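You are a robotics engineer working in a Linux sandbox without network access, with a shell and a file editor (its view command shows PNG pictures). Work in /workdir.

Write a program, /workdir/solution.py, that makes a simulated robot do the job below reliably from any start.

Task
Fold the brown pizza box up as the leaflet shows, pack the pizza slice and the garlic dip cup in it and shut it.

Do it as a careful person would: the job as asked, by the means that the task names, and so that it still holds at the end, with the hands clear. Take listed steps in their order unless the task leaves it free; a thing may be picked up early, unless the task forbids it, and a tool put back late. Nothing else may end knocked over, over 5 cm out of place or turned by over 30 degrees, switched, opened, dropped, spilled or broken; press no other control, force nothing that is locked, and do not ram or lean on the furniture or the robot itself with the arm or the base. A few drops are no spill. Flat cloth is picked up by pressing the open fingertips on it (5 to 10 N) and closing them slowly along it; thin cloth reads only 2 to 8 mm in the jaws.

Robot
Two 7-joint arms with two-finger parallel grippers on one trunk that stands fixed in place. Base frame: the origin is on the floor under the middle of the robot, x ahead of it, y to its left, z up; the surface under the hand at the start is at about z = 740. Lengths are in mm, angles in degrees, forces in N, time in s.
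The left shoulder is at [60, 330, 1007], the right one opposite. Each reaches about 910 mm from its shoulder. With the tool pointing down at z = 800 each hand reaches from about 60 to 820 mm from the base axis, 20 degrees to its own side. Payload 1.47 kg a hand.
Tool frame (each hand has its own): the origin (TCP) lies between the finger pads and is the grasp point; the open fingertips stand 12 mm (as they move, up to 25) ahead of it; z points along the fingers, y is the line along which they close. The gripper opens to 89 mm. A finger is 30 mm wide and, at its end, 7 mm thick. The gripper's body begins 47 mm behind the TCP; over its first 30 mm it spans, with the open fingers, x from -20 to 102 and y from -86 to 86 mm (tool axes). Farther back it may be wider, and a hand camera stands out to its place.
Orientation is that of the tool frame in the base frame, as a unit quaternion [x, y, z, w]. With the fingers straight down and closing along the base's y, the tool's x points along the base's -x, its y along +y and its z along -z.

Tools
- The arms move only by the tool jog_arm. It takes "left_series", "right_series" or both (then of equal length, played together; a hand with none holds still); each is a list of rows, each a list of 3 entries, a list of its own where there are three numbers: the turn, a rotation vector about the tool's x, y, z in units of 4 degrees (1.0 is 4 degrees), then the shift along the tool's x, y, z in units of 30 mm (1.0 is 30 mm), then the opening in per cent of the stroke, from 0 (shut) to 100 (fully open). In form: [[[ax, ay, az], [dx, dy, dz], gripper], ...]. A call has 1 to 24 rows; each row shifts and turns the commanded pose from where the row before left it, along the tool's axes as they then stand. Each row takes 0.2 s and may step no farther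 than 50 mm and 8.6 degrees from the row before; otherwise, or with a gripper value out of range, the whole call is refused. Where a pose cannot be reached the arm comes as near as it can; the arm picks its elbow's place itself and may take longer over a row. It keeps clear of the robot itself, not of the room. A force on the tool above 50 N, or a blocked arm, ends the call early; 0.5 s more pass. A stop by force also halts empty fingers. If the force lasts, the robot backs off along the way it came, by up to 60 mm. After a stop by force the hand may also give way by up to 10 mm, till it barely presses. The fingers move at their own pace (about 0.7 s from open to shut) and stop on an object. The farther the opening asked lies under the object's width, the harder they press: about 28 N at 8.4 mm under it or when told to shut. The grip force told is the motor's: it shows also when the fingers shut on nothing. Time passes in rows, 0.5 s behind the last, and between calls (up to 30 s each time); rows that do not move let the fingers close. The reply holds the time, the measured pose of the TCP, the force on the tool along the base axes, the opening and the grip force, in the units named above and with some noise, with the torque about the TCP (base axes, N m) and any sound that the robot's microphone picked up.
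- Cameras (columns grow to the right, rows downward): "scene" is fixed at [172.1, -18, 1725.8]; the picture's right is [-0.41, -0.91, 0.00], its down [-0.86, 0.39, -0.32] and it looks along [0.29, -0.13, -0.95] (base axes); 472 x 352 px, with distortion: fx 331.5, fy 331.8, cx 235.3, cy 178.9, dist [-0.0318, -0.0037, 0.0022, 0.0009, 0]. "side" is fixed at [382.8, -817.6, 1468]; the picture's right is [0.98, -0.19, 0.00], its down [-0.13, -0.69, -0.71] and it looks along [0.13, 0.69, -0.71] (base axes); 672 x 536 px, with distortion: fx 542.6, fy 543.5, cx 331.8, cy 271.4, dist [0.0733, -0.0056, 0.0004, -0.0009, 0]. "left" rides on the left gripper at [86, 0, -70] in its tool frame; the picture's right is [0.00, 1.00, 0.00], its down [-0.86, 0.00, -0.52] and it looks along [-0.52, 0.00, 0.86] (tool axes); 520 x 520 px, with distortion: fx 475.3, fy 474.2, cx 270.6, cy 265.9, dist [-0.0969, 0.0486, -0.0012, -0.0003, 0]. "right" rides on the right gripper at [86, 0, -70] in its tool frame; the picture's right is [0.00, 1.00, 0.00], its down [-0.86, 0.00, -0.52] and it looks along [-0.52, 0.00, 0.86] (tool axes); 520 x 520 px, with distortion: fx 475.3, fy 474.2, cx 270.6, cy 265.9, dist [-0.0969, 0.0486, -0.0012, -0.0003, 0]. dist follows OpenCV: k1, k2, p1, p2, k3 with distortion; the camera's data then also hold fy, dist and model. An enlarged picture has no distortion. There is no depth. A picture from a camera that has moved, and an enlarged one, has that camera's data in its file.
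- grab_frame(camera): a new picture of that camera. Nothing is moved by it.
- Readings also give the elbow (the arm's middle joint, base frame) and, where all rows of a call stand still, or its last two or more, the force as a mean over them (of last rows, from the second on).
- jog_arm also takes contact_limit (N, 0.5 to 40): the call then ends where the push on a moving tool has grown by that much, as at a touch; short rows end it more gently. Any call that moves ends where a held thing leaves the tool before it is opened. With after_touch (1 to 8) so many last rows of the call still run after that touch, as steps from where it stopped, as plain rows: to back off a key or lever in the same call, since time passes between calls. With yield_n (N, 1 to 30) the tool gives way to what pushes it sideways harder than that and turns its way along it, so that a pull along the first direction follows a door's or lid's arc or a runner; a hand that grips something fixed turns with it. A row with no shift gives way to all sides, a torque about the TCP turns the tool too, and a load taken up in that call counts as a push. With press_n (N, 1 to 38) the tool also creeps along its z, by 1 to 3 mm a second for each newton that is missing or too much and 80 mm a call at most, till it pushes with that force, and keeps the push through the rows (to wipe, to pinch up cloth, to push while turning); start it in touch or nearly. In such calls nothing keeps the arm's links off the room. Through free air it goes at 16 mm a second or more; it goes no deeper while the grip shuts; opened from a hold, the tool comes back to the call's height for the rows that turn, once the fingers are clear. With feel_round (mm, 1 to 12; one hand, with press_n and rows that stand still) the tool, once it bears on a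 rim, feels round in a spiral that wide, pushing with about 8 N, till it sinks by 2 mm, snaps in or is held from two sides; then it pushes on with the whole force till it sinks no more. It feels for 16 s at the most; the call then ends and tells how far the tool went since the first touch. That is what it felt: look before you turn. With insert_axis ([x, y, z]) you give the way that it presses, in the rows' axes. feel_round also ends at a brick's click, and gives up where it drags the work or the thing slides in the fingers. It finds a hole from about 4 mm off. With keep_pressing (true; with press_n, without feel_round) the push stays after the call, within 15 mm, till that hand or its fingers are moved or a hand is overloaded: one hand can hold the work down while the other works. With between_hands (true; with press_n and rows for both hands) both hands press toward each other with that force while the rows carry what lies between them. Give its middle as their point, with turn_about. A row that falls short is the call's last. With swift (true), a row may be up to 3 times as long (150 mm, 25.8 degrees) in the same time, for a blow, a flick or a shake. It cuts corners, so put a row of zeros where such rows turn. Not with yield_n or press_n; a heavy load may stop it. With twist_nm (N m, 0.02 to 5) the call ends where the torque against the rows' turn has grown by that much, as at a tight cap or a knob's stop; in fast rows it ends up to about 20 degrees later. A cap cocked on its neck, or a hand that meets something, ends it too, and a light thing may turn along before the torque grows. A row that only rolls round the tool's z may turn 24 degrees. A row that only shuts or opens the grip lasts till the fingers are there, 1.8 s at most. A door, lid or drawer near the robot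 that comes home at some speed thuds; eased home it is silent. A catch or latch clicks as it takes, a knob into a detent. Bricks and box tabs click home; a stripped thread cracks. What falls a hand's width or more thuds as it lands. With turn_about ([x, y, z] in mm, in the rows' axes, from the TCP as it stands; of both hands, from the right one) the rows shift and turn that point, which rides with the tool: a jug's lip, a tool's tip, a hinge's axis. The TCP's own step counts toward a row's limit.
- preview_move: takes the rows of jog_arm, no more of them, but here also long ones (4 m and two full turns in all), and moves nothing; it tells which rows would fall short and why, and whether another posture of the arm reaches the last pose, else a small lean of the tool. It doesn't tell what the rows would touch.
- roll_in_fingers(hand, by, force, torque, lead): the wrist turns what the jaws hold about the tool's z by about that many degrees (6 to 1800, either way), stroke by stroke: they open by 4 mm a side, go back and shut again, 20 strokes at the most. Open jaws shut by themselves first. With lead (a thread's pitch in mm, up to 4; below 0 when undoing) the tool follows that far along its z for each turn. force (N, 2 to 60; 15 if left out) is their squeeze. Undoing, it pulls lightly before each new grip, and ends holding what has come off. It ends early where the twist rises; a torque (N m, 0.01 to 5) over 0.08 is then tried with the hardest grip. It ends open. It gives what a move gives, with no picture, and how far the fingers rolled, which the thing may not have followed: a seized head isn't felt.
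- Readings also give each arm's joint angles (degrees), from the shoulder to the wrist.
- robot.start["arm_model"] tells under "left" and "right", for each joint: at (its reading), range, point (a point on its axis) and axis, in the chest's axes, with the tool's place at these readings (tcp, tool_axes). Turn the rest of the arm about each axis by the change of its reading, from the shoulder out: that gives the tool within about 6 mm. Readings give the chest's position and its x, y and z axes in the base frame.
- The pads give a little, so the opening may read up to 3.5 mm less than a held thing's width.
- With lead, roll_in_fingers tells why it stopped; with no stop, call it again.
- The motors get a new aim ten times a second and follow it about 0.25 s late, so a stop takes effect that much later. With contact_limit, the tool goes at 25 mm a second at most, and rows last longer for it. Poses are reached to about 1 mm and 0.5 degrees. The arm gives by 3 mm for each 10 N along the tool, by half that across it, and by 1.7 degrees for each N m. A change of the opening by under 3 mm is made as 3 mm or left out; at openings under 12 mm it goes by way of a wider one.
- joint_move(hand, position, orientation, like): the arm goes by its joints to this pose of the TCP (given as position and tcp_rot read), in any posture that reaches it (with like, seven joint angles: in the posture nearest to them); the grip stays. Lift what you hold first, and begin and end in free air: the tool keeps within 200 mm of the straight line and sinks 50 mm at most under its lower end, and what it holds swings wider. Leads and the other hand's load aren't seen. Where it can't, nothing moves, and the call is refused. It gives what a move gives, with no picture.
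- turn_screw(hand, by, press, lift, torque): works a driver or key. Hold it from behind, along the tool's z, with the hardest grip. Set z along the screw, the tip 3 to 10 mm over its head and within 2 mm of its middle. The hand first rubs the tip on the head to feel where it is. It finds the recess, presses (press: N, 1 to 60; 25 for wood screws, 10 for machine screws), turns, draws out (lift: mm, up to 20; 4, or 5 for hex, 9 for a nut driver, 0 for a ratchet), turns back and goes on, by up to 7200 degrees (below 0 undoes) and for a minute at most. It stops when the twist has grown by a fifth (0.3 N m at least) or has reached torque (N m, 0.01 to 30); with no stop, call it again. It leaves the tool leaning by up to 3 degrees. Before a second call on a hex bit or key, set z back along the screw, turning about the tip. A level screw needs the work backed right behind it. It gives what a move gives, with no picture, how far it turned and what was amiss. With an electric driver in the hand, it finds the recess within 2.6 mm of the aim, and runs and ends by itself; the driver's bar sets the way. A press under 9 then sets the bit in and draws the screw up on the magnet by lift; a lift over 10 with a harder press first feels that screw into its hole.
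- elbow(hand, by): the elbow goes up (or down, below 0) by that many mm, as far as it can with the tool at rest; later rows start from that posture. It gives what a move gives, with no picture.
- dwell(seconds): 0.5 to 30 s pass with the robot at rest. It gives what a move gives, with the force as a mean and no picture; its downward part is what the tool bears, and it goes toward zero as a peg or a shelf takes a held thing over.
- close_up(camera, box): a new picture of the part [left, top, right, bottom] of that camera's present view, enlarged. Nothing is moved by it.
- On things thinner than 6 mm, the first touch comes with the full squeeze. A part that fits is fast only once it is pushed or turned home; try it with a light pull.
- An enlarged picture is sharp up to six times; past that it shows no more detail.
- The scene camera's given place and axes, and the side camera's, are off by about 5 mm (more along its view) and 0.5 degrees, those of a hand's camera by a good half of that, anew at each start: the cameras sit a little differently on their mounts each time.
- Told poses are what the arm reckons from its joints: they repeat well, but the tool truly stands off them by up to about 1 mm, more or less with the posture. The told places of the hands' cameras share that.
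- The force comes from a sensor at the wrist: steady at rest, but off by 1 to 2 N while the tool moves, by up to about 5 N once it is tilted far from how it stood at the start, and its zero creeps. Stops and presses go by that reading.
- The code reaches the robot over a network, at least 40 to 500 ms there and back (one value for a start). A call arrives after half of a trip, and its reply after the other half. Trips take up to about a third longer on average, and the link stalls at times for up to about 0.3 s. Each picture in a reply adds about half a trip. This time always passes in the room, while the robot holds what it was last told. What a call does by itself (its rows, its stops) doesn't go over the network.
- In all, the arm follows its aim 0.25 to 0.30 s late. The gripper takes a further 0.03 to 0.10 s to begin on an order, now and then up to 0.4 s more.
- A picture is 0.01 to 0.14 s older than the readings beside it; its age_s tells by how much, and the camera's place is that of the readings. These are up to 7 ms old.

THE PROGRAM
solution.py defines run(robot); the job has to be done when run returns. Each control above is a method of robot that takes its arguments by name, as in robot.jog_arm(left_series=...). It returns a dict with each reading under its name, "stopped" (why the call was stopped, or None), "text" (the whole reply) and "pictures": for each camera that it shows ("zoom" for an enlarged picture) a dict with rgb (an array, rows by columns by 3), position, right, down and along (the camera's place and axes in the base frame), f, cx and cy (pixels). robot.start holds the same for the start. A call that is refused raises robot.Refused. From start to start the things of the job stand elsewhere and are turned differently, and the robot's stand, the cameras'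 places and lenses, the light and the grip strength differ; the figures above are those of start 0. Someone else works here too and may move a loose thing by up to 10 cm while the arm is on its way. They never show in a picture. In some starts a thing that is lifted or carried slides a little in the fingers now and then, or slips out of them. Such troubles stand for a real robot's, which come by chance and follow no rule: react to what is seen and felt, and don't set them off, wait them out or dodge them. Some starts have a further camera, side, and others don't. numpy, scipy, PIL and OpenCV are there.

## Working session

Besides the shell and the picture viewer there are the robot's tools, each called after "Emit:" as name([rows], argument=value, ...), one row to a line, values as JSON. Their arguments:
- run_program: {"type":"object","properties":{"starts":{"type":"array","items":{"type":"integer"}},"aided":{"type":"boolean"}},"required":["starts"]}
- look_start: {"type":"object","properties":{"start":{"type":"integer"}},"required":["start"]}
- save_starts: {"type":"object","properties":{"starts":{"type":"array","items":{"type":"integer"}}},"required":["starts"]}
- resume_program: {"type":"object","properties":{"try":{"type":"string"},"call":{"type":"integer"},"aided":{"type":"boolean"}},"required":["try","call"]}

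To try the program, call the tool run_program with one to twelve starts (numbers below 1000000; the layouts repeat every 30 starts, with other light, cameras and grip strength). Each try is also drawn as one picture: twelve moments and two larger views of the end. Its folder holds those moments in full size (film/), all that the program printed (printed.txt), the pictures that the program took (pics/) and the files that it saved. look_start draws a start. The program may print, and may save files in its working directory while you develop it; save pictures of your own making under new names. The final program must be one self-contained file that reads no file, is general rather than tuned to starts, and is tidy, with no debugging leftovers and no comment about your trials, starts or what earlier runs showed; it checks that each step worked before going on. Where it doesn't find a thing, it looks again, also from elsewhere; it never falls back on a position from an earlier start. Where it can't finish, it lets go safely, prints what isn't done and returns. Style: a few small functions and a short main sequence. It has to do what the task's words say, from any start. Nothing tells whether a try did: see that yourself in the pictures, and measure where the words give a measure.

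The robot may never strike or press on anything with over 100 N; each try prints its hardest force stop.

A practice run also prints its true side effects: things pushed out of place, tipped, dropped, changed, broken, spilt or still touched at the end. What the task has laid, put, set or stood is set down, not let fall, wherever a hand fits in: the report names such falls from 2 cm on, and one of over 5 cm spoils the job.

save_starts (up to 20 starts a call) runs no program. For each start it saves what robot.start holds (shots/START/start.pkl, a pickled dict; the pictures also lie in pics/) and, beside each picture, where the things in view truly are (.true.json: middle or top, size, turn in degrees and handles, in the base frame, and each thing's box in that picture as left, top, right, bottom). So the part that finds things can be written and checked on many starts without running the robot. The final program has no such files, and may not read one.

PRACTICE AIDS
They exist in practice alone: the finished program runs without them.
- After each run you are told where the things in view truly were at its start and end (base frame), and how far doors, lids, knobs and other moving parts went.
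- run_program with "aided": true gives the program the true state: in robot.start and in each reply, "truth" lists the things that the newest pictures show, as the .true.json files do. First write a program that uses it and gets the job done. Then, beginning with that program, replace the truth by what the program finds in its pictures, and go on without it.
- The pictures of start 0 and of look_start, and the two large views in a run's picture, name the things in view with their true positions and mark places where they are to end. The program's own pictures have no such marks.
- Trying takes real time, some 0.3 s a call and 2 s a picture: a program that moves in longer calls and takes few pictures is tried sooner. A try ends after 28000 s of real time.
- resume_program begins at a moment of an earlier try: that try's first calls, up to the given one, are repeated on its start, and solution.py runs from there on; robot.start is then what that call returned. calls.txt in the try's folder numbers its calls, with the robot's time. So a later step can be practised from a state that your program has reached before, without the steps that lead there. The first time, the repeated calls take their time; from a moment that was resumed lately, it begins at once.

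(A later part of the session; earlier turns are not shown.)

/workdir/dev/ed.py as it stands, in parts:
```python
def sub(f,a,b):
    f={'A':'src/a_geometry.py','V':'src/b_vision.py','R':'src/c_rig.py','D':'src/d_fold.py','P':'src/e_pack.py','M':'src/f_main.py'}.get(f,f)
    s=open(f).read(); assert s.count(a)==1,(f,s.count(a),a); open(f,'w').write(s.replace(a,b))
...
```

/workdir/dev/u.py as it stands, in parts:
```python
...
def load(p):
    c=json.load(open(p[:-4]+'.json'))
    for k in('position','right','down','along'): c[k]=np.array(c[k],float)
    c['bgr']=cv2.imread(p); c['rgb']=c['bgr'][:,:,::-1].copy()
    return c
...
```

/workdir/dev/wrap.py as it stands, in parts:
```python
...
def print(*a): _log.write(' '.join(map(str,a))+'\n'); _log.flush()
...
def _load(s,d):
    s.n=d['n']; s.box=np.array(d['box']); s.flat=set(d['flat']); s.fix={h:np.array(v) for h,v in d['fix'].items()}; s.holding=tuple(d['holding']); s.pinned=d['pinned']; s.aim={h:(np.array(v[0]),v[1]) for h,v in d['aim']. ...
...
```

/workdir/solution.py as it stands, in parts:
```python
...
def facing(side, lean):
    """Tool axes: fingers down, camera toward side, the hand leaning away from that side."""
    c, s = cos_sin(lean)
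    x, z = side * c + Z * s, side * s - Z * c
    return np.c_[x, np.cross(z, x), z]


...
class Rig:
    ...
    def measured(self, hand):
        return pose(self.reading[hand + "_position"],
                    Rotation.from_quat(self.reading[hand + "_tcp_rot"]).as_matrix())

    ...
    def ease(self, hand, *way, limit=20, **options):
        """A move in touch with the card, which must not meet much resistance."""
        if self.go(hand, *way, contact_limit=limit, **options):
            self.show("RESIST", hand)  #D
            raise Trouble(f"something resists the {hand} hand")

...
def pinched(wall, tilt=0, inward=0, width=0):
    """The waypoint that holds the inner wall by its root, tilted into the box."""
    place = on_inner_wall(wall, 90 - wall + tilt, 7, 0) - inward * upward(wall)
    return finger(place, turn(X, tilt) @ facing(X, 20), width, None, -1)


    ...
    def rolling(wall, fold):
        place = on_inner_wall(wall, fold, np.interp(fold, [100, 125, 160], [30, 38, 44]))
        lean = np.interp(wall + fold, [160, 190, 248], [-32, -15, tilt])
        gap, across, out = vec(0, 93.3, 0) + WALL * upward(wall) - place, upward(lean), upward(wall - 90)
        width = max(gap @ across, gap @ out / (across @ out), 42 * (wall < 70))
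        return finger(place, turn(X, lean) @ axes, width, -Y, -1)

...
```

```bash
cd /workdir; cat src/d_fold.py src/e_pack.py src/f_main.py; cat dev/t1.py mk.sh rs.sh lg.sh sh.sh mg.sh dev/ed.py
```

```text
# ---------------------------------------------------------------- folding

def upward(angle):
    """The way along a panel of the front that is raised by angle."""
    return vec(0, *cos_sin(angle))


def standing(rig, picture, hinge, out, length):
    """The angle of a raised panel, seen from its inner side: where its edge begins to hide the table."""
    angles = np.arange(30, 126)
    c, s = (part[:, None, None] for part in cos_sin(angles))
    edge = hinge + np.arange(-20, 21, 5)[:, None] * np.cross(out, Z)
    edge = edge + length * (c * out + s * Z) + CARD / 2 * (s * out + (1 - c) * Z)
    hidden = (picture.at(apply(rig.box, edge)) > BROWN - .1).mean(1) > .5
    return int(angles[hidden.argmax()])


def lift(rig, hand, hinge, out, length, axes, top):
    """Raise a flat panel by the grip of a pad pressed against its edge; it springs part way back."""
    tip, grip = fingertip(axes, STROKE, out, -1), 12

    def beside(height):
        return finger(hinge + (length + 6) * out + height * Z, axes, STROKE, out, -1)

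    rig.go(hand, beside(90), beside(35))
    rig.ease(hand, beside(6), limit=4)
    zero = rig.force(hand)
    rig.nudge(hand, -9 * Z, step=2, contact_limit=2)
    ground = rig.point(hand, tip)[2]
    rig.nudge(hand, -7 * out - Z, step=3)
    for _ in range(5):
        if (rig.force(hand) - zero) @ out > grip - 1:
            break
        rig.push(hand, tip, -out, zero + grip * out + 2 * Z)
    print(f" lift z0={ground:.1f} at={(rig.point(hand, tip) - hinge) @ out - length:.1f} F0={zero} F={rig.force(hand) - zero}")  #D
    for _ in range(10):
        angle = np.degrees(np.arcsin(np.clip((rig.point(hand, tip)[2] - ground) / length, 0, 1)))
        if angle > top or (rig.force(hand) - zero) @ out < 2:
            break
        (c0, s0), (c, s) = cos_sin(angle), cos_sin(angle + 8)
        bend = min(240, 18 * (angle + 8)) / length
        rig.push(hand, tip, length * ((c - c0) * out + (s - s0) * Z),
                 zero + (grip * c + bend * s) * out + (grip * s - bend * c) * Z)
        print(f"  z={rig.point(hand, tip)[2] - ground:.1f} F={rig.force(hand) - zero} {_angles(rig)}")  #D
    rig.go(hand, beside(max(8, rig.point(hand, tip)[2] - 5)), beside(ground + 2), step=5)
    rig.settle(hand)
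    rig.state("released")  #D


def hook(rig, hand, out, length):
    """Feel for the edge of the lifted panel and swing it up steeply; the pad cannot slide on it."""
    rig.nudge(hand, -22 * out, step=3, contact_limit=2.5)
    rig.show("edge", hand)  #D
    c0, s0 = cos_sin(14)
    rig.ease(hand, *[rig.here(hand, (length * (c - c0) - 1.5) * out + length * (s - s0) * Z)
                     for c, s in map(cos_sin, range(14, 69, 6))], step=6, limit=25)
    rig.show("hook", hand)  #D


def crease(rig, hinge, out, length, axes, eye, bend, wanted, width=STROKE):
    """Fold a flat panel over with the right hand, so far that it springs back to the wanted angle."""
    radius, axes = length - 8, turn(np.cross(out, Z), -2) @ axes

    def behind(angle, above=0):
        c, s = cos_sin(angle)
        reach, height = ((length * c, length * s - 9) if angle <= 90
                         else (radius * c, radius * s + CARD / 2 * (1 - c)))
        return finger(hinge + (reach + CARD / 2 * s - 2) * out + (height + above) * Z, axes, width, out, -1)

    for attempt in range(4):
        angle = standing(rig, locate(rig, "right", eye), hinge, out, length)
        print("   standing", angle)  #D
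        if angle >= wanted:
            return
        if attempt == 3:
            raise Trouble("the panel does not stay up")
        if angle > 60:
            bend += 5
            rig.go("right", behind(35, 70), behind(35))
        else:
            lift(rig, "right", hinge, out, length, axes, 30)
            hook(rig, "right", out, length)
        rig.ease("right", *map(behind, range(75, min(bend, 136), 8)), step=6, limit=25)
        for angle in np.linspace(min(bend, 135), bend, 6)[1:]:
            rig.go("right", *[behind(angle)] * 2, step=3)
            rig.show(f" {angle:.0f}", "right")  #D
            if norm(rig.force("right")) > 24:
                break
        rig.wait(4)
        rig.show("bent", "right")  #D
        rig.go("right", *map(behind, np.linspace(bend - 15, 60, 6)), step=12)
        rig.nudge("right", 10 * out + 50 * Z)


def fold_side(rig, sx):
    hold(rig, "left", 35, 32, width=36, lean=42)
    rig.flat -= {"sides", "front ears", "back ears"}
    crease(rig, vec(86.5 * sx, -25, 0), sx * X, WALL, facing(Y, 42), vec(0, -150, 300), 162, 80)


def fold_ear(rig, sx, sy):
    """Sweep an ear round with one finger while the other backs the side wall."""
    hand, holder, bend = ("left", "right", 146) if sy > 0 else ("right", "left", 152)
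    corner, inward, axes = vec(86.5 * sx, 88.5 * sy, 0), -sx * X, facing(INWARD[hand], 25)
    eye = vec(0, 120, 300) if sy > 0 else vec(0, -170, 300)

    def behind(angle, height=36, radius=35):
        c, s = cos_sin(angle)
        across = radius * s - CARD / 2 * c - 5 * np.clip((100 - angle) / 20, 0, 1)
        width = np.interp(angle, [0, 70, 100, bend], [30, 60, 60, 35 * cos_sin(bend)[1] + CARD])
        return finger(corner + across * inward + (radius * c + CARD / 2 * s) * sy * Y + height * Z,
                      axes, width, inward, 1)

    hold(rig, holder, -60 if sy > 0 else 15, 34)
    locate(rig, hand, eye)
    rig.go(hand, behind(-65, 110, 45), behind(-65, 36, 45))
    rig.ease(hand, *map(behind, np.linspace(-50, bend, 20)), step=7)
    rig.wait(3)
    rig.show("ear", hand)  #D
    rig.go(hand, *map(behind, np.linspace(bend - 15, 70, 5)), behind(70, 90), step=12)
    outside = [[corner - out * inward + along * sy * Y + 30 * Z for out in (2, 8, 14)] for along in (20, 30, 40)]
    if (locate(rig, hand, eye).at(apply(rig.box, outside)) > BROWN).mean() > .25:
        raise Trouble("the ear still stands out")


def on_inner_wall(wall, fold, reach, off=CARD / 2):
    """A point of the inner wall; fold is the sum of the two creases at the wall's top."""
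    return (vec(-12, 91.5, CARD / 2) + WALL * upward(wall) + 6 * upward(wall + np.clip(fold - 24, fold / 3, 96))
            + reach * upward(wall + fold) + off * upward(wall + fold - 90))


def pinched(wall, tilt=0, inward=0, width=0):
    """The waypoint that holds the inner wall by its root, tilted into the box."""
    place = on_inner_wall(wall, 90 - wall + tilt, 7, 0) - inward * upward(wall)
    return finger(place, turn(X, tilt) @ facing(X, 20), width, None, -1)


def raise_front_wall(rig):
    """Lift the end of the front strip, then pinch it and carry the wall up against the ears."""
    hinge, axes = vec(-12, 143, 0), turn(X, -2) @ facing(X, 20)
    hold(rig, "right", -60, 34)
    locate(rig, "left", vec(70, 130, 280), X, 16)
    rig.flat -= {"inner wall"}
    lift(rig, "left", hinge, Y, 50, axes, 46)
    hook(rig, "left", Y, 50)
    rig.ease("left", finger(hinge + vec(0, 4, 26), axes, 30, Y, -1), step=3, limit=25)
    rig.show("hooked", "left")  #D
    rig.go("left", *[pinched(2)] * 4)
    rig.show("pinched", "left")  #D
    if rig.width("left") < .5:
        raise Trouble("the front wall is not between the fingers")
    rig.flat -= {"front wall"}
    rig.ease("left", *map(pinched, range(6, 91, 6)), step=6, limit=25)
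    rig.wait(3)
    rig.show("up", "left")  #D
    crease_wall_top(rig)


def crease_wall_top(rig):
    """Swing the pinched wall out again while pushing along it: that bends the outer of its two creases."""
    inward = 0
    for wall in range(78, 5, -8):
        force = np.interp(wall, [6, 22, 38], [16, 26, 35])
        inward += np.clip(.55 * (force - rig.force("left") @ upward(wall + 8)), -6, 6)
        tilt = np.interp(wall, [6, 38], [20, 0])
        rig.go("left", *[pinched(wall, tilt, inward)] * 2, step=5, swing=4)
        rig.show(f"{wall} {inward:.1f}", "left")  #D
    rig.wait(3)
    rig.go("left", *[pinched(wall, 20) for wall in range(10, 91, 10)], step=5)
    rig.show("back", "left")  #D
    rig.wait(2)
    rig.go("left", *[pinched(wall, 10) for wall in (75, 60)], step=5)
    rig.grip("left", 50)
    rig.go("left", finger([-12, 125, 125], facing(X, 20), 50))
    rig.state("creased")  #D


def roll_front_wall(rig):
    """Straddle the wall, roll the inner wall over the ears and press its tabs into the slots."""
    axes, tilt = facing(X, 20), 12

    def rolling(wall, fold):
        place = on_inner_wall(wall, fold, np.interp(fold, [100, 125, 160], [30, 38, 44]))
        lean = np.interp(wall + fold, [160, 190, 248], [-32, -15, tilt])
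        gap, across, out = vec(0, 93.3, 0) + WALL * upward(wall) - place, upward(lean), upward(wall - 90)
        width = max(gap @ across, gap @ out / (across @ out), 42 * (wall < 70))
        return finger(place, turn(X, lean) @ axes, width, -Y, -1)

    hold(rig, "right", -60, 34)
    locate(rig, "left", vec(70, 55, 300), X, 16)
    rig.go("left", finger([-14, 150, 110], turn(X, -32) @ axes, 42, -Y, -1), rolling(40, 45))
    rig.heard = ""
    for wall, fold in ((56, 70), (63, 94), (75, 83), (87, 72), (87, 90), (87, 105), (87, 120), (88, 132), (88, 145), (89, 158)):  #D
        rig.ease("left", rolling(wall, fold), step=4, limit=25)  #D
        rig.show(f"{wall} {fold}", "left")  #D
    across, span = upward(tilt), rig.here("left")[1]
    for _ in range(6):
        width = rig.here("left")[1] - 4
        closed = max(width + 2, rig.width("left") - 4)
        rig.go("left", *[rig.here("left", across * (span - closed) / 2, width)] * 3)
        rig.show(f"w{width:.0f}", "left")  #D
        span = closed
    rig.grip("left", 35)
    rig.show("open", "left")  #D
    rig.nudge("left", 60 * Z)
    above = [finger([-14, 88.5, z], facing(X, 10), 0, None, -1) for z in (70, 70, 70, 58)]
    rig.go("left", *above)
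    rig.nudge("left", -12 * Z, step=2, contact_limit=3)
    for _ in range(4):
        rig.show("top", "left")  #D
        if rig.heard.count("click") >= 2:
            break
        rig.nudge("left", -2.5 * Z)
        rig.wait(1)
    rig.nudge("left", 80 * Z)
    if "click" not in rig.heard:
        raise Trouble("the tabs do not click in")
    rig.flat -= {"slots"}


def fold_wing(rig, sx):
    hold(rig, "left", -178, 32, width=36, lean=42)
    rig.flat -= {"wings"}
    crease(rig, vec(83 * sx, -240, 0), sx * X, 40, facing(Y, 42), vec(0, -310, 300), 165, 88)


def fold_flap(rig):
    hold(rig, "left", -178, 32, width=36, lean=42)
    crease(rig, vec(-30, -312, 0), -Y, 41, facing(X, 20), vec(0, -310, 300), 115, 58, width=30)
    rig.flat -= {"flap"}



def along(angle):
    """The way from the back hinge to the lid's end, when that is raised by angle."""
    c, s = cos_sin(angle)
    return vec(0, -c, s)


def on_lid(wall, lid, reach, flap=0, beyond=0):
    """A point on the outside, reach along the lid and beyond along the flap, at these fold angles."""
    return (vec(0, -91.5, CARD / 2) + WALL * along(wall) + reach * along(wall + lid)
            + beyond * along(wall + lid + flap) + CARD / 2 * along(wall + lid + flap - 90))


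def raise_back_wall(rig):
    """Carry the lid upright by its flap, then let it lean back as far as its crease takes it."""
    def by_flap(wall, width=0, above=0):
        flap = np.interp(wall, [0, 50], [75, 50])
        place = on_lid(wall, 0, 172, flap, 15 + above) - CARD / 2 * along(wall + flap - 90)
        return finger(place, turn(X, 90 - wall - flap) @ facing(X, 5), width, None, -1)

    hold(rig, "left", 15, 15)
    locate(rig, "right", vec(0, -260, 320))
    rig.go("right", by_flap(0, 40, 70))
    rig.ease("right", by_flap(0, 40), limit=6)
    rig.grip("right", 0)
    rig.show("flap", "right")  #D
    if rig.width("right") < .5:
        raise Trouble("the flap is not between the fingers")
    rig.flat -= {"lid"}
    rig.ease("right", *map(by_flap, range(5, 91, 5)), step=14)
    rig.wait(4)
    rig.show("upright")  #D
    if rig.width("right") < .5:
        raise Trouble("the flap has slipped out")
    rig.go("right", *map(by_flap, range(85, 49, -5)), step=20)
    rig.grip("right", 60)
    rig.go("right", by_flap(50, 60, 50))
    rig.nudge("right", vec(0, -90, 20))
    release(rig)


# ---------------------------------------------------------------- packing and shutting

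SHOULDER = vec(60, 330, TABLE)  # the spot under the left one, in the base frame
CARRY = 62  # how high the food is lifted, to pass over the walls


def heading(azimuth):
    return vec(*cos_sin(azimuth), 0)


def seek(rig, name):
    """Look over the table for a food; returns its frame in the base frame."""
    for x, y in ((480, -40), (620, 60), (400, 130), (560, -200)):
        go_high(rig, "left", x, y)
        spot = find_food(rig.picture("left"), name)
        if spot is not None:
            return spot
    raise Trouble(f"the {name} is not to be seen")


def pick(rig, name):
    """Take a food from above and lift it; returns the hand's azimuth and lean."""
    spot, size = seek(rig, name), FOOD[name]["size"]
    for _ in range(5):
        place, away = apply(inv(rig.box), spot[:3, 3]), (spot[:3, 3] - SHOULDER) @ rig.box[:3, :3]
        outward = np.degrees(np.arctan2(away[1], away[0]))
        azimuth = outward - 20
        if size[0] > size[1]:
            azimuth = outward + (rotvec(inv(rig.box) @ spot)[2] - outward + 140) % 180 - 140
        rig.go("left", view(place + 260 * Z, heading(np.clip(azimuth, outward - 50, outward + 30))))
        seen = find_food(rig.picture("left"), name)
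        last, spot = spot, seek(rig, name) if seen is None else seen
        rig.food(name, spot)  #D
        if seen is not None and norm((spot - last)[:3, 3]) < 3:
            break
    else:
        raise Trouble(f"the {name} does not keep still")
    axes = turn(np.cross(away, Z), np.clip((norm(away) - 680) / 4, 0, 25)) @ facing(heading(azimuth), 0)
    place, tip = apply(inv(rig.box), spot[:3, 3]), fingertip(axes, size[1])
    low = pose(place + (4 + 15 * abs(axes[2, 0]) + size[1] / 2 * abs(axes[2, 1])) * Z - axes @ tip, axes)
    rig.go("left", (pose(80 * Z) @ low, size[1] + 20))
    seen = find_food(rig.picture("left"), name)
    if seen is None or norm((seen - spot)[:3, 3]) > 12:
        raise Trouble(f"the {name} has moved")
    rig.go("left", (pose(28 * Z) @ low, size[1] + 20))
    rig.ease("left", (low, size[1] + 20), limit=4)
    rig.grip("left", FOOD[name]["opening"])
    rig.wait(.5)
    rig.show(f"grip {rig.reading['left_grip_force']}", "left")  #D
    rig.nudge("left", CARRY * Z, step=12)
    rig.show(f"lift {rig.reading['left_grip_force']}", "left")  #D
    rig.picture("left")  #D
    return pose(place, turn(Z, azimuth)), low


def pack(rig, name):
    locate(rig, "left", vec(0, 20, 300))
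    spot, low = pick(rig, name)
    goal = vec(*FOOD[name]["place"], CARD + .5)
    start, grasp = rotvec(spot)[2], inv(spot) @ low
    way = [pose(spot[:3, 3] + t * (goal - spot[:3, 3]) + CARRY * Z,
                turn(Z, start + t * (FOOD[name]["azimuth"] - start))) @ grasp for t in (1 / 3, 2 / 3, 1)]
    rig.go("left", *[(frame, FOOD[name]["opening"]) for frame in way], step=20, swing=6)
    rig.show(f"over {rig.reading['left_grip_force']}", "left")  #D
    rig.picture("left")  #D
    rig.ease("left", rig.here("left", -CARRY * Z), limit=6)
    rig.show(f"down {rig.reading['left_grip_force']}", "left")  #D
    rig.grip("left", FOOD[name]["size"][1] + 10)
    rig.nudge("left", 80 * Z, step=15)
    rig.food(name, find_food(locate(rig, "left", vec(0, 20, 300)), name, True))  #D


def shut(rig):
    """The right hand brings the lid over from behind; the left tucks the flap in and presses it home."""
    def behind(wall, lid, reach, off=0):
        axes, out = facing(Y, 60 - lid / 5), along(wall + lid - 90)
        return finger(on_lid(wall, lid, reach) + out * (off + 15 * abs(axes[:, 0] @ out)), axes, 50)

    def stop(y, z):
        return finger([0, y, z], facing(-Y, 50), 50, None, 1)

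    def tuck(lid, flap, beyond=23, off=0):
        return finger(on_lid(90, lid, 172, flap, beyond) + off * along(lid + flap), facing(-Y, 30), 50, None, 1)

    def on_top(lid, above=0):
        return finger(on_lid(90, lid, 160) + above * Z, facing(-Y, 35), 50, None, -1)

    locate(rig, "left", vec(0, 20, 300))
    rig.move({"left": [stop(135, 110), stop(105, 42)],
              "right": [finger([0, -350, 220], facing(Y, 30), 50), finger([0, -340, 60], facing(Y, 60), 50)]})
    rig.ease("left", stop(94, 42), limit=6)
    rig.go("right", behind(25, 0, 150, 10))
    rig.go("right", *[behind(wall, 0, 150) for wall in range(30, 86, 5)], step=20)
    rig.show("90")  #D
    rig.go("right", behind(88, 0, 50), step=15)
    rig.go("right", *[behind(90, lid, 50) for lid in range(10, 71, 5)], step=4)
    rig.show("70")  #D
    rig.nudge("left", 30 * Y)
    rig.go("left", tuck(68, 55, off=30), tuck(68, 55, off=10))
    rig.go("left", *[tuck(70, flap) for flap in (70, 85, 100, 118)], step=4)
    rig.show("tuck")  #D
    for lid in (75, 79):
        rig.move({"left": [tuck(lid, 118, 21)], "right": [behind(90, lid + 2, 50)]}, step=4)
        rig.show(f"in{lid}")  #D
    rig.nudge("left", vec(0, 20, 8), step=5)
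    rig.go("left", rig.here("left", vec(0, 10, 50)), on_top(76, 8))
    rig.show("out")  #D
    for lid in (83, 87, 90):
        rig.move({"left": [on_top(lid)], "right": [behind(90, lid + 2, 50)]}, step=4)
        rig.show(f"down{lid}")  #D
    rig.go("left", on_top(95), step=4, contact_limit=8)
    rig.nudge("left", -2 * Z)
    rig.wait(5)
    rig.show("top")  #D
    rig.nudge("left", 30 * Z, step=8)
    rig.nudge("right", 4 * Z)
    rig.nudge("right", vec(0, -20, 60))
    release(rig)
    rig.wait(10)
    rig.picture("left")  #D
    rig.state("end")  #D


# ---------------------------------------------------------------- the job

STEPS = [
    ("make room", make_room), ("calibrate the cameras", calibrate),
    ("near side wall", fold_side, -1), ("far side wall", fold_side, 1),
    ("near front ear", fold_ear, -1, 1), ("far front ear", fold_ear, 1, 1),
    ("front wall", raise_front_wall), ("inner wall", roll_front_wall), ("make room for the lid", make_room),
    ("near back ear", fold_ear, -1, -1), ("far back ear", fold_ear, 1, -1),
    ("near wing", fold_wing, -1), ("far wing", fold_wing, 1), ("lid flap", fold_flap),
    ("back wall", raise_back_wall),
    ("pack the slice", pack, "pizza slice"), ("pack the cup", pack, "dip cup"), ("shut the lid", shut),
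]

def run(robot):
    rig=Rig(robot); k0=_load(rig,STATE) if STATE else 0
    try:
        for k in range(k0,min(UNTIL,len(STEPS))):
            _save(rig,k); STEPS[k][1](rig,*STEPS[k][2:])
        _save(rig,k+1)
    except Exception: print(_tb.format_exc())
#!/bin/bash
# ./mk.sh [file with a dev run()]  -> dev build;  ./mk.sh final -> tidy build
cd /workdir
if [ "$1" = final ]; then cat src/[a-z]_*.py | grep -v '#D$' > solution.py
else { cat src/[a-z]_*.py dev/wrap.py; python3 -c "
import pickle;print('MODEL=',pickle.load(open('shots/0/start.pkl','rb'))['arm_model'])"; [ -n "$1" ] && cat "$1"; } > solution.py; fi
python3 -m py_compile solution.py
#!/bin/bash
# ./rs.sh <run dir> <step> [until]: dev build that resumes at a step
cd /workdir; ./mk.sh ${T:-dev/t1.py}; python3 -c "
import pickle,sys;d=pickle.load(open('runs/$1/st_%02d.pkl'%$2,'rb'));open('solution.py','a').write('STATE=%r\nUNTIL=${3:-99}\n'%d);print('resume $1 call',d['n'])"
#!/bin/bash
# ./lg.sh <start> [run]  condensed log
cd /workdir; d=$(ls -d runs/${2:-*}_start$1 | tail -1); echo "== $d"; cat $d/log.txt | grep -v '^    [ a-zA-Z~^_]*[~^(.]\|Traceback\|_save(rig\|in run$' | sed -E 's/np.(float|int)(64|32)//g; s/[RL]s=(89|9[01]) ?//g; s/[RL][fb]e=(8[6-9]|9[0-3]|-[0-9]+) ?//g; s/ fw=(89|90|91) wt=(8[5-9]|9[0-5]) iw=(8[5-9]|9[0-5])//; s/  +/ /g; s/\[ /[/g; s/ \]/]/g; s/File "[^"]*", //; s/ e\[-?0. -?0. -?0.\]//g' | cut -c1-200
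#!/bin/bash
cd /workdir; ./lg.sh $1 $2 | grep -v '^ #\|^ z=' | sed -E 's/[RL]s=8[4-8] //g; s/[RL][fb]e=8[2-8] //g'
#!/bin/bash
# ./mg.sh <start> <from> <to> [run]: montage of grabbed pictures
cd /workdir; python3 -c "
import cv2,glob,numpy as np,os
d=sorted(glob.glob('runs/${4:-*}_start$1'))[-1]
f=sorted(glob.glob(d+'/g_*.png'))[$2:$3]
W=${W:-330}
im=[cv2.putText(cv2.resize(cv2.convertScaleAbs(cv2.imread(x),alpha=1.4),(W,W),interpolation=cv2.INTER_AREA),os.path.basename(x)[2:5],(4,16),0,.55,(0,255,255),1) for x in f]
C=min(4,len(im))
while len(im)%C: im.append(0*im[0])
cv2.imwrite('pics/m.png',np.vstack([np.hstack(im[k:k+C]) for k in range(0,len(im),C)]))"
def sub(f,a,b):
    f={'A':'src/a_geometry.py','V':'src/b_vision.py','R':'src/c_rig.py','D':'src/d_fold.py','P':'src/e_pack.py','M':'src/f_main.py'}.get(f,f)
    s=open(f).read(); assert s.count(a)==1,(f,s.count(a),a); open(f,'w').write(s.replace(a,b))
def fn(f,name,new):
    """replace a whole top-level function"""
    import re
    f={'A':'src/a_geometry.py','V':'src/b_vision.py','R':'src/c_rig.py','D':'src/d_fold.py','P':'src/e_pack.py','M':'src/f_main.py'}.get(f,f)
    s=open(f).read(); a=s.index(f'def {name}('); m=re.search(r'\n\n\n(?=\S)',s[a:]); b=a+m.start()+1 if m else len(s)
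    open(f,'w').write(s[:a]+new.strip('\n')+'\n'+s[b:])
```

```bash
cd /workdir; cat src/b_vision.py; cat dev/wrap.py
```

```text
# ---------------------------------------------------------------- seeing

BROWN, BLUE = .36, .14  # log(red / blue): card is above the first, the table under the second
ODD = .18  # colours farther apart than this belong to different things
IDEAL = (450, -115)  # the place of the box, in the base frame, that suits the arms best
CELL = 4.0  # of the table's map, which is laid out in the base frame
MAP = np.stack(np.meshgrid(np.arange(120, 900, CELL), np.arange(-760, 560, CELL), [TABLE],
                           indexing="ij"), -1)[:, :, 0]


class Picture:
    """A camera frame without its lens distortion; fix is the error of the camera's mount."""

    def __init__(self, data, fix):
        self.lens = np.array([[data["f"], 0, data["cx"]],
                              [0, data.get("fy", data["f"]), data["cy"]], [0, 0, 1]])
        self.told = pose(data["position"], np.c_[data["right"], data["down"], data["along"]])
        self.fix = fix
        rgb = cv2.undistort(np.float32(data["rgb"]), self.lens, np.float32(data.get("dist", [0] * 5)))
        rgb = cv2.GaussianBlur(rgb, (0, 0), .8) + 4
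        dark = cv2.morphologyEx(np.uint8(rgb.max(2) < 45), cv2.MORPH_OPEN, np.ones((9, 9)))
        rgb[cv2.dilate(dark, np.ones((13, 13))) > 0] = np.nan  # the fingers and the picture's rim
        self.brown = np.log(rgb[..., 0] / rgb[..., 2])
        self.green = np.log(rgb[..., 1] / np.sqrt(rgb[..., 0] * rgb[..., 2]))
        self.odd = self.unlike((-.5, .05))  # how far a colour is from the table's

    def unlike(self, brownness):
        """How far each pixel's colour is from the usual one in that range of brownness."""
        usual = (self.brown > brownness[0]) & (self.brown < brownness[1]) & (abs(self.green) < .12)
        if not usual.any():
            return 1 + 0 * self.brown
        return np.hypot(self.brown - np.median(self.brown[usual]), self.green - np.median(self.green[usual]))

    def camera(self):
        return self.told @ pose(self.fix[:3], Rotation.from_rotvec(self.fix[3:], degrees=True).as_matrix())

    def rays(self, points):
        """Directions, in the camera's axes, in which points of the base frame are seen."""
        seen = apply(inv(self.camera()), points)
        return seen / np.maximum(seen[..., 2:], 1e-3)

    def land(self, rays, height):
        """The points of the base frame at which rays come down to a height."""
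        camera = self.camera()
        rays = rays @ camera[:3, :3].T
        return camera[:3, 3] + rays * ((height - camera[2, 3]) / rays[:, 2])[:, None]

    def at(self, points, layer="brown"):
        """A colour measure at a grid of points of the base frame; NaN where nothing is seen."""
        pixels = np.float32(self.rays(points) @ self.lens.T)
        return cv2.remap(getattr(self, layer), pixels[..., 0], pixels[..., 1], cv2.INTER_LINEAR,
                         borderValue=np.nan)


def find_edges(picture, box, flat, reach):
    """Where card meets table within reach of the outline: rays, outline points and normals."""
    points, normals, foot = outline(flat)
    eye = apply(inv(box), picture.camera()[:3, 3])
    outside = ((eye - points) * normals).sum(1)
    rim = foot & (outside < 0) & (points[:, 1] > -85) & ("slots" not in flat)
    points[:, 2] = np.where(rim, WALL + CARD, np.where(outside > 0, 0, CARD))
    steps = np.arange(-reach - 2.5, reach + 2.6, .25)
    profile = picture.at(apply(box, points[:, None] + steps[:, None] * normals[:, None]))
    mean = np.lib.stride_tricks.sliding_window_view(profile, 10, 1).mean(2)
    inner, outer = mean[:, :-11], mean[:, 11:]
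    contrast = np.where((inner > BROWN) & (outer < BROWN - .1), inner - outer, 0)
    best = contrast.argmax(1)
    good = (contrast.max(1) > .3) & (best > 0) & (best < contrast.shape[1] - 1)
    good &= ~foot | rim | (outside > .15 * eye[2])
    found = points + steps[10 + best, None] * normals
    return picture.rays(apply(box, found[good])), points[good], normals[good]


def fit_box(pictures, box, flat, reaches=(10, 4, 2), doubt=(20, 20, 5), fixes=()):
    """Lay the outline on the pictures; the mount errors named in fixes are worked out with it.

    doubt is how far off the given box frame may be: along X, along Y and about Z.
    Returns the box frame, and how many edge points fix it in its least certain direction.
    """
    start = box

    def gaps(guess):
        for fix, value in zip(fixes, guess[3:].reshape(-1, 6)):
            fix[:] = value
        back = inv(start @ pose([*guess[:2], 0], turn(Z, guess[2])))
        return np.concatenate([((apply(back, picture.land(rays, TABLE + points[:, 2])) - points) * normals).sum(1)
                               for picture, (rays, points, normals) in zip(pictures, edges)])

    def misfit(guess):
        gap = gaps(guess)
        return np.r_[gap / (1 + (4 * gap / reach) ** 2) ** .25 / 2, guess / spread]

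    spread = np.r_[doubt, np.tile([2, 2, 2, .2, .2, .2], len(fixes))]
    guess = np.concatenate([np.zeros(3), *fixes])
    for reach in reaches:
        edges = [find_edges(picture, box, flat, reach) for picture in pictures]
        guess = least_squares(misfit, guess, x_scale=spread).x
        box = start @ pose([*guess[:2], 0], turn(Z, guess[2]))
    agree = np.vstack([normals for _, _, normals in edges])[abs(gaps(guess)) < 1.5, :2]
    return box, np.linalg.eigvalsh(agree.T @ agree)[0]


def table_map(pictures, layer):
    """A colour measure over the table; where pictures differ, the one that sees the table counts."""
    return np.fmin.reduce([picture.at(MAP, layer) for picture in pictures])


def stencil(flat, yaw, grow=0):
    """The flat panels as a mask in map cells, with the box's origin in its middle."""
    mask = np.zeros((201, 201), np.uint8)
    for name in flat:
        for mirror in (1, -1):
            shape = np.multiply(PANELS[name], [mirror, 1]) @ turn(Z, yaw)[:2, :2].T
            cv2.fillPoly(mask, [np.int32(np.round(shape[:, ::-1] / CELL)) + 100], 1)
    return cv2.dilate(mask, cv2.getStructuringElement(cv2.MORPH_ELLIPSE, (2 * grow + 1,) * 2))


def find_box(brown, flat):
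    """The box frame that best explains the table's map, or None."""
    card = np.float32(brown > BROWN) - np.float32(brown < BLUE)
    best, box = .9, None
    for yaw in range(-60, 61, 2):
        inside = stencil(flat, yaw)
        ring = stencil(flat, yaw, 6) - inside
        score = cv2.filter2D(card, -1, np.float32(inside / inside.sum() - ring / ring.sum()),
                             borderType=cv2.BORDER_CONSTANT)
        if score.max() > best:
            best, box = score.max(), on_table(*MAP.reshape(-1, 3)[score.argmax(), :2], yaw)
    return box


def best_place(odd, box, flat):
    """A box frame that both arms reach well, on the table and clear of the things on it."""
    blue = np.uint8(odd < ODD)
    _, labels, stats, _ = cv2.connectedComponentsWithStats(cv2.morphologyEx(blue, cv2.MORPH_OPEN, np.ones((7, 7))))
    hull = cv2.convexHull(cv2.findNonZero(np.uint8(labels == 1 + stats[1:, cv2.CC_STAT_AREA].argmax())))
    table = cv2.fillConvexPoly(np.zeros_like(blue), hull, 1)
    local = apply(inv(box), MAP)
    own = cv2.remap(stencil(flat, 0, 3 if "slots" in flat else 8), np.float32(local[..., 1] / CELL + 100),
                    np.float32(local[..., 0] / CELL + 100), cv2.INTER_NEAREST)
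    free = np.uint8(blue | own | np.isnan(odd) | (1 - table))
    free = cv2.morphologyEx(free, cv2.MORPH_CLOSE, np.ones((3, 3)))
    room = CELL * np.minimum(cv2.distanceTransform(free, cv2.DIST_L2, 5),
                             cv2.distanceTransform(table, cv2.DIST_L2, 5) + 5)
    cv2.imwrite(f"map_{len(flat)}.png", np.uint8(np.clip(np.hstack([np.nan_to_num(odd) * 300, room * 4]), 0, 255))[::-1])  #D
    ground = np.vstack([outline(flat)[0][::3], [(x, y, 0) for x in (-60, 0, 60) for y in range(-300, 90, 30)]])
    places = np.array([(x, y) for x in range(380, 541, 10) for y in range(-300, 1, 10)])
    choices = []
    for yaw in (-10, -5, 0, 5, 10):
        cells = np.int32((places[:, None] + (ground @ turn(Z, yaw).T)[:, :2] - MAP[0, 0, :2]) / CELL + .5)
        clear = np.minimum(room[cells[..., 0], cells[..., 1]].min(1), 44)
        score = clear - abs(places - IDEAL) @ [.1, .05] - .6 * abs(yaw)
        choices.append((score.max(), *places[score.argmax()], yaw, clear[score.argmax()]))
    print("place", max(choices))  #D
    return on_table(*max(choices)[1:4])



def find_food(picture, name, in_box=False):
    """The frame under a food's middle, with x along its length, or None."""
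    length, width, height = FOOD[name]["size"]
    height += TABLE + CARD * in_box
    mask = picture.unlike((BROWN, 1)) > ODD if in_box else picture.odd > ODD
    mask &= picture.brown > BROWN if name == "pizza slice" else picture.brown < BROWN
    mask = cv2.morphologyEx(np.uint8(mask), cv2.MORPH_OPEN, np.ones((5, 5)))
    for contour in cv2.findContours(mask, cv2.RETR_LIST, cv2.CHAIN_APPROX_NONE)[0]:
        rays = np.c_[contour[:, 0], np.ones(len(contour))] @ inv(picture.lens).T
        rim = np.float32(picture.land(rays, height)[:, :2])
        middle, sides, yaw = cv2.minAreaRect(rim)
        extra = np.sort(sides) - (width, length)
        if extra.max() > -20 and extra.max() < 40: print("  blob", name, np.round(middle), extra, cv2.contourArea(rim, True) / np.prod(sides))  #D
        if -7 < extra.min() and extra.max() < 20 and cv2.contourArea(rim) > .65 * np.prod(sides):
            return on_table(*middle, yaw + 90 * (sides[1] > sides[0]))
    return None

# ---- dev wrapper
np.set_printoptions(precision=1,suppress=True,linewidth=200)
import pickle as _pk, traceback as _tb
_log=open('log.txt','w'); _q=open('q.txt','w')
def print(*a): _log.write(' '.join(map(str,a))+'\n'); _log.flush()
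_AB={'right side':'Rs','left side':'Ls','right front ear':'Rfe','left front ear':'Lfe','front wall':'fw','wall top':'wt','inner wall':'iw','right back ear':'Rbe','left back ear':'Lbe','back wall':'bw','lid':'lid','right lid wing':'Rw','left lid wing':'Lw','lid flap':'fl'}
def _note(s,control,r,count=True):
    if not hasattr(s,'things'): s.things={}; s.n=0; s.fresh=[]
    s.n+=count
    for l in r.get('text','').split('\n'):
        if any(k in l for k in('heard','short','thud')): print('   >>',l[:160])
    if r.get('stopped') and 'as much as' not in r['stopped'] and 'left the tool' not in r['stopped']: print('   stopped:',r['stopped'][:110])
    t=r.get('truth') or []
    if isinstance(t,dict): t=t.get('things',[])
    for x in t: s.things[x['name'].replace('brown pizza box ','')]=x
    s.fresh=[x['name'].replace('brown pizza box ','') for x in t]
    _q.write(f"{s.n} {control} {s.reading['left_joint angles']} {s.reading['right_joint angles']} {s.reading['left_position']} {s.reading['left_tcp_rot']} {s.reading['right_position']} {s.reading['right_tcp_rot']}\n"); _q.flush()
    if control=='grab_frame':
        for cam,p in r['pictures'].items():
            _pk.dump(dict(pic={k:v for k,v in p.items() if k!='rgb'},box=s.box,flat=set(s.flat),fix={h:v.copy() for h,v in s.fix.items()},truth=t,cam=cam),open(f'g_{s.n:03d}.pkl','wb'))
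            cv2.imwrite(f'g_{s.n:03d}.png',p['rgb'][:,:,::-1])
def _angles(s): return ' '.join(f"{a}={s.things[n]['now']:.0f}" for n,a in _AB.items() if n in s.fresh and abs(s.things[n]['now'])>.5)
def _state(s,tag='',cam=None):
    if cam: s.call('grab_frame',camera=cam)
    b=s.things.get('brown pizza box'); o=''
    if b:
        c=apply(inv(s.box),b['centre']); yaw=(b['yaw']-rotvec(s.box)[2])%360-180
        o=f"box{c[:2]} yaw{yaw:.1f}"+(f" tilt{b['tilt']}" if b['tilt'] else '')+('' if 'brown pizza box' in s.fresh else '(stale)')
    print(f"{tag:10s} #{s.n} t={s.reading['time_s']:.0f} {o} | {_angles(s)}")
def _show(s,tag='',*hands):
    o=f"{tag:10s}"
    for h in hands or HANDS:
        e=(s.measured(h)-s.aim[h][0])[:3,3]@s.box[:3,:3]
        o+=f" {h[0].upper()} p{s.point(h,vec(0,0,0))} e{e} F{s.force(h)} g{s.width(h):.1f}"
    print(o,'|',_angles(s))
def _snap(s,cam,name,centre=(0,0,20),size=200):
    if cam not in CAMS: CAMS[cam]=s.call('grab_frame',camera=cam)['pictures'][cam]
    c=CAMS[cam]; d=apply(s.box,centre)-c['position']; z=d@c['along']; u=c['cx']+c['f']*(d@c['right'])/z; v=c['cy']+c['f']*(d@c['down'])/z; w=size*c['f']/z; H,W=c['rgb'].shape[:2]
    c=s.call('close_up',camera=cam,box=[int(max(0,u-w)),int(max(0,v-.8*w)),int(min(W,u+w)),int(min(H,v+.8*w))])['pictures']['zoom']
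    cv2.imwrite(f'snap_{s.n:03d}{name}.png',c['rgb'][:,:,::-1]); s.state(name)
CAMS={}
Rig.note,Rig.state,Rig.show,Rig.snap=_note,_state,_show,_snap
_init=Rig.__init__
def _new(s,robot):
    if 'arm_model' not in robot.start: robot.start['arm_model']=MODEL
    CAMS.update({k:v for k,v in (robot.start.get('pictures') or {}).items() if k in('scene','side')})
    _init(s,robot); s.note('start',robot.start,False)
Rig.__init__=_new

def _food(s,name,spot):
    t=s.things.get('garlic dip cup' if 'cup' in name else name); o=''
    if t: o=f"true(box){apply(inv(s.box),t['centre'])} yaw{(t['yaw']+90-rotvec(s.box)[2])%180:.0f} tilt{t['tilt']}"
    if t and spot is not None: o+=f" err{(spot[:2,3]-t['centre'][:2])} {(rotvec(spot)[2]-t['yaw'])%180-90:.1f}"
    print(f"food #{s.n} {name} {'-' if spot is None else ''} {o}")
Rig.food=_food
def _save(s,k):
    print(f"STEP {k} {STEPS[k][0] if k<len(STEPS) else ''} #{s.n} t={s.reading['time_s']:.0f} at {s.box[:2,3]} {rotvec(s.box)[2]:.0f}")
    _pk.dump(dict(k=k,n=s.n,box=s.box.tolist(),flat=sorted(s.flat),fix={h:v.tolist() for h,v in s.fix.items()},holding=s.holding,pinned=s.pinned,aim={h:(v[0].tolist(),float(v[1])) for h,v in s.aim.items()}),open(f'st_{k:02d}.pkl','wb'))
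def _load(s,d):
    s.n=d['n']; s.box=np.array(d['box']); s.flat=set(d['flat']); s.fix={h:np.array(v) for h,v in d['fix'].items()}; s.holding=tuple(d['holding']); s.pinned=d['pinned']; s.aim={h:(np.array(v[0]),v[1]) for h,v in d['aim'].items()}; return d['k']
STATE=None; UNTIL=99
```

```bash
cd /workdir; python3 - <<'E'
import sys; sys.path.insert(0,'dev')
from ed import *
sub('D','''    for wall, fold in ((56, 70), (63, 94), (75, 83), (87, 72), (87, 90), (87, 105), (87, 120), (88, 132), (88, 145), (89, 158)):  #D
        rig.ease("left", rolling(wall, fold), step=4, limit=25)  #D
''','''    for wall, fold in ((56, 70), (63, 94), (75, 83), (87, 72), (87, 90), (87, 105), (87, 120), (88, 132), (88, 145), (89, 158)):
        rig.ease("left", rolling(wall, fold), step=4, limit=25)
''')
sub('D','''def pinched(wall, tilt=0, inward=0, width=0):''','''def pinched(wall, tilt=0, inward=0):''')
sub('D','''facing(X, 20), width, None, -1)


def raise_front''','''facing(X, 20), 0, None, -1)


def raise_front''')
sub('dev/wrap.py','''def _load(s,d):
''','''def _load(s,d):
    if isinstance(d,list): d=min(d,key=lambda d:sum(norm(np.array(v[0])[:3,3]-s.measured(h)[:3,3]) for h,v in d['aim'].items())+abs(d.get('t',s.reading['time_s'])-s.reading['time_s']))
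''')
sub('dev/wrap.py',"dict(k=k,n=s.n,","dict(k=k,n=s.n,t=float(s.reading['time_s']),")
E
cat > rs.sh <<'E'
#!/bin/bash
# ./rs.sh <until> <run dir>:<step> ...: dev build that resumes at a step
cd /workdir; ./mk.sh ${T:-dev/t1.py}; python3 - "$@" <<'P'
import pickle,sys,re
L=[]
for a in sys.argv[2:]:
    r,k=a.split(':'); d=pickle.load(open(f'runs/{r}/st_{int(k):02d}.pkl','rb'))
    if 't' not in d: d['t']=float(re.search(rf"STEP {k} .* t=(\d+)",open(f'runs/{r}/log.txt').read())[1])
    L.append(d); print('resume',r,'call',d['n'])
open('solution.py','a').write('STATE=%r\nUNTIL=%s\n'%(L,sys.argv[1]))
P
E
./rs.sh 99 056_start13:9 055_start2:7 055_start10:7 055_start21:7
```

```text
resume 056_start13 call 226
resume 055_start2 call 165
resume 055_start10 call 236
resume 055_start21 call 219
```

Emit:
resume_program(try="056_start13", call=226, aided=true)

```text
start 13: the program ran to its end; ended at 601 s after 126 calls; force stops 0; side effects: lunch box is still touched; picture: runs/057_start13/film.png
truly, at the start (base frame, mm): brown pizza box middle [369.0, -182.0, 741.0], turned -178.0 degrees; pizza slice middle [493.0, 158.0, 750.0], turned 92.0 degrees; brown pizza box inside top [369.0, -183.0, 743.0], turned -178.0 degrees; garlic dip cup middle [434.0, 63.0, 752.0], turned -105.0 degrees; pizza box leaflet middle [728.0, -173.0, 873.0], turned -72.0 degrees; brown pizza box left back ear middle [484.0, -293.0, 741.0], turned to 0.0 degrees (shut 90.0, open 0.0); brown pizza box inner wall middle [363.0, -12.0, 741.0], turned to 0.0 degrees (shut 90.0, open 0.0); brown pizza box wall top middle [364.0, -39.0, 741.0], turned to -0.0 degrees (shut 90.0, open 0.0); brown pizza box left front ear middle [475.0, -60.0, 741.0], turned to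 -0.0 degrees (shut 90.0, open 0.0); brown pizza box left side middle [480.0, -178.0, 741.0], turned to 0.0 degrees (shut 90.0, open 0.0); brown pizza box left lid wing middle [478.0, -407.0, 741.0], turned to 0.0 degrees (shut 90.0, open 0.0); brown pizza box front wall middle [365.0, -66.0, 741.0], turned to -0.0 degrees (shut 90.0, open 0.0); brown pizza box back wall middle [373.0, -297.0, 741.0], turned to -0.0 degrees (shut 90.0, open 0.0); brown pizza box lid middle [377.0, -408.0, 741.0], turned to 0.0 degrees (shut 90.0, open 0.0); brown pizza box right front ear middle [254.0, -68.0, 741.0], turned to -0.0 degrees (shut 90.0, open 0.0); brown pizza box lid flap middle [381.0, -514.0, 741.0], turned to 0.0 degrees (shut 90.0, open 0.0)
truly, at the end (base frame, mm): brown pizza box middle [451.0, -117.0, 741.0], turned 179.0 degrees; pizza slice middle [493.0, 158.0, 750.0], turned 92.0 degrees; brown pizza box inside top [451.0, -119.0, 743.0], turned 179.0 degrees; garlic dip cup middle [434.0, 63.0, 752.0], turned -105.0 degrees; brown pizza box inner wall middle [452.0, -32.0, 767.0], turned to 97.3 degrees (shut 90.0, open 0.0); brown pizza box wall top middle [453.0, -29.0, 790.0], turned to 81.8 degrees (shut 90.0, open 0.0); brown pizza box front wall middle [453.0, -25.0, 766.0], turned to 89.5 degrees (shut 90.0, open 0.0); brown pizza box right front ear middle [396.0, -28.0, 765.0], turned to 89.6 degrees (shut 90.0, open 0.0); brown pizza box right side middle [365.0, -115.0, 766.0], turned to 91.3 degrees (shut 90.0, open 0.0); brown pizza box left front ear middle [510.0, -30.0, 766.0], turned to 89.6 degrees (shut 90.0, open 0.0); brown pizza box left side middle [538.0, -119.0, 766.0], turned to 89.2 degrees (shut 90.0, open 0.0); brown pizza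 box right back ear middle [390.0, -206.0, 765.0], turned to 85.7 degrees (shut 90.0, open 0.0); brown pizza box left back ear middle [509.0, -208.0, 766.0], turned to 85.8 degrees (shut 90.0, open 0.0); brown pizza box back wall middle [449.0, -233.0, 741.0], turned to 0.0 degrees (shut 90.0, open 0.0); brown pizza box lid flap middle [445.0, -437.0, 760.0], turned to 67.6 degrees (shut 90.0, open 0.0); brown pizza box lid middle [447.0, -343.0, 741.0], turned to -0.0 degrees (shut 90.0, open 0.0)
truly, parts that move: brown pizza box left back ear turns from 90 (shut) to 0 (open) degrees: 0 at the start, -12 to 150.8 on the way, 85.8 at the end; brown pizza box inner wall turns from 90 (shut) to 0 (open) degrees: 0 at the start, -2.8 to 106.7 on the way, 97.3 at the end; brown pizza box wall top turns from 90 (shut) to 0 (open) degrees: -0 at the start, -0 to 96.9 on the way, 81.8 at the end; brown pizza box left front ear turns from 90 (shut) to 0 (open) degrees: -0 at the start, -0 to 92.2 on the way, 89.6 at the end; brown pizza box left side turns from 90 (shut) to 0 (open) degrees: 0 at the start, 0 to 90 on the way, 89.2 at the end; brown pizza box left lid wing turns from 90 (shut) to 0 (open) degrees: 0 at the start, 0 to 158.9 on the way, 93.2 at the end; brown pizza box front wall turns from 90 (shut) to 0 (open) degrees: -0 at the start, -0.1 to 90.5 on the way, 89.5 at the end; brown pizza box back wall turns from 90 (shut) to 0 (open) degrees: -0 at the start, -1.8 to 0.5 on the way, 0 at the end
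```

Emit:
resume_program(try="055_start2", call=165, aided=true)

```text
start 2: the program ran to its end; ended at 671 s after 211 calls; force stops 0; side effects: lunch box is still touched; picture: runs/058_start2/film.png
truly, at the start (base frame, mm): brown pizza box middle [523.0, -254.0, 741.0], turned 180.0 degrees; pizza slice middle [547.0, 105.0, 750.0], turned -133.0 degrees; brown pizza box inside top [523.0, -256.0, 743.0], turned 180.0 degrees; garlic dip cup middle [598.0, -4.0, 752.0], turned -122.0 degrees; brown pizza box right side middle [412.0, -254.0, 741.0], turned to 0.0 degrees (shut 90.0, open 0.0); brown pizza box right back ear middle [412.0, -369.0, 741.0], turned to 0.0 degrees (shut 90.0, open 0.0); brown pizza box right front ear middle [413.0, -136.0, 741.0], turned to -0.0 degrees (shut 90.0, open 0.0); brown pizza box inner wall middle [524.0, -84.0, 741.0], turned to 0.0 degrees (shut 90.0, open 0.0); brown pizza box wall top middle [523.0, -111.0, 741.0], turned to -0.0 degrees (shut 90.0, open 0.0); brown pizza box back wall middle [523.0, -370.0, 741.0], turned to -0.0 degrees (shut 90.0, open 0.0); brown pizza box front wall middle [523.0, -138.0, 741.0], turned to -0.0 degrees (shut 90.0, open 0.0); brown pizza box right lid wing middle [421.0, -483.0, 741.0], turned to 0.0 degrees (shut 90.0, open 0.0); brown pizza box lid middle [522.0, -480.0, 741.0], turned to 0.0 degrees (shut 90.0, open 0.0); brown pizza box left side middle [634.0, -254.0, 741.0], turned to 0.0 degrees (shut 90.0, open 0.0); brown pizza box left back ear middle [633.0, -370.0, 741.0], turned to 0.0 degrees (shut 90.0, open 0.0); brown pizza box left front ear middle [634.0, -137.0, 741.0], turned to -0.0 degrees (shut 90.0, open 0.0)
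truly, at the end (base frame, mm): brown pizza box middle [453.0, -122.0, 741.0], turned -180.0 degrees; pizza slice middle [547.0, 105.0, 750.0], turned -133.0 degrees; brown pizza box inside top [453.0, -124.0, 743.0], turned -180.0 degrees; garlic dip cup middle [598.0, -4.0, 752.0], turned -122.0 degrees; brown pizza box inner wall middle [452.0, -37.0, 767.0], turned to 96.4 degrees (shut 90.0, open 0.0); brown pizza box wall top middle [452.0, -33.0, 790.0], turned to 82.6 degrees (shut 90.0, open 0.0); brown pizza box front wall middle [452.0, -30.0, 766.0], turned to 89.4 degrees (shut 90.0, open 0.0); brown pizza box right front ear middle [395.0, -34.0, 765.0], turned to 89.6 degrees (shut 90.0, open 0.0); brown pizza box left front ear middle [510.0, -33.0, 766.0], turned to 89.6 degrees (shut 90.0, open 0.0); brown pizza box right side middle [367.0, -122.0, 766.0], turned to 90.4 degrees (shut 90.0, open 0.0); brown pizza box left side middle [540.0, -122.0, 766.0], turned to 89.4 degrees (shut 90.0, open 0.0); brown pizza box right back ear middle [394.0, -212.0, 765.0], turned to 86.1 degrees (shut 90.0, open 0.0); brown pizza box left back ear middle [513.0, -212.0, 766.0], turned to 86.3 degrees (shut 90.0, open 0.0); brown pizza box back wall middle [453.0, -238.0, 741.0], turned to 0.0 degrees (shut 90.0, open 0.0); brown pizza box lid flap middle [454.0, -442.0, 760.0], turned to 67.5 degrees (shut 90.0, open 0.0); brown pizza box lid middle [454.0, -348.0, 741.0], turned to -0.0 degrees (shut 90.0, open 0.0)
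truly, parts that move: brown pizza box right side turns from 90 (shut) to 0 (open) degrees: 0 at the start, 0 to 156.2 on the way, 90.4 at the end; brown pizza box right back ear turns from 90 (shut) to 0 (open) degrees: 0 at the start, -63.5 to 151.3 on the way, 86.1 at the end; brown pizza box right front ear turns from 90 (shut) to 0 (open) degrees: -0 at the start, -63.6 to 146 on the way, 89.6 at the end; brown pizza box inner wall turns from 90 (shut) to 0 (open) degrees: 0 at the start, -7.9 to 109.5 on the way, 96.4 at the end; brown pizza box wall top turns from 90 (shut) to 0 (open) degrees: -0 at the start, -0 to 105.2 on the way, 82.6 at the end; brown pizza box back wall turns from 90 (shut) to 0 (open) degrees: -0 at the start, -1.4 to 0.5 on the way, 0 at the end; brown pizza box front wall turns from 90 (shut) to 0 (open) degrees: -0 at the start, -0.1 to 90.5 on the way, 89.4 at the end; brown pizza box right lid wing turns from 90 (shut) to 0 (open) degrees: 0 at the start, 0 to 156.9 on the way, 92.2 at the end
```

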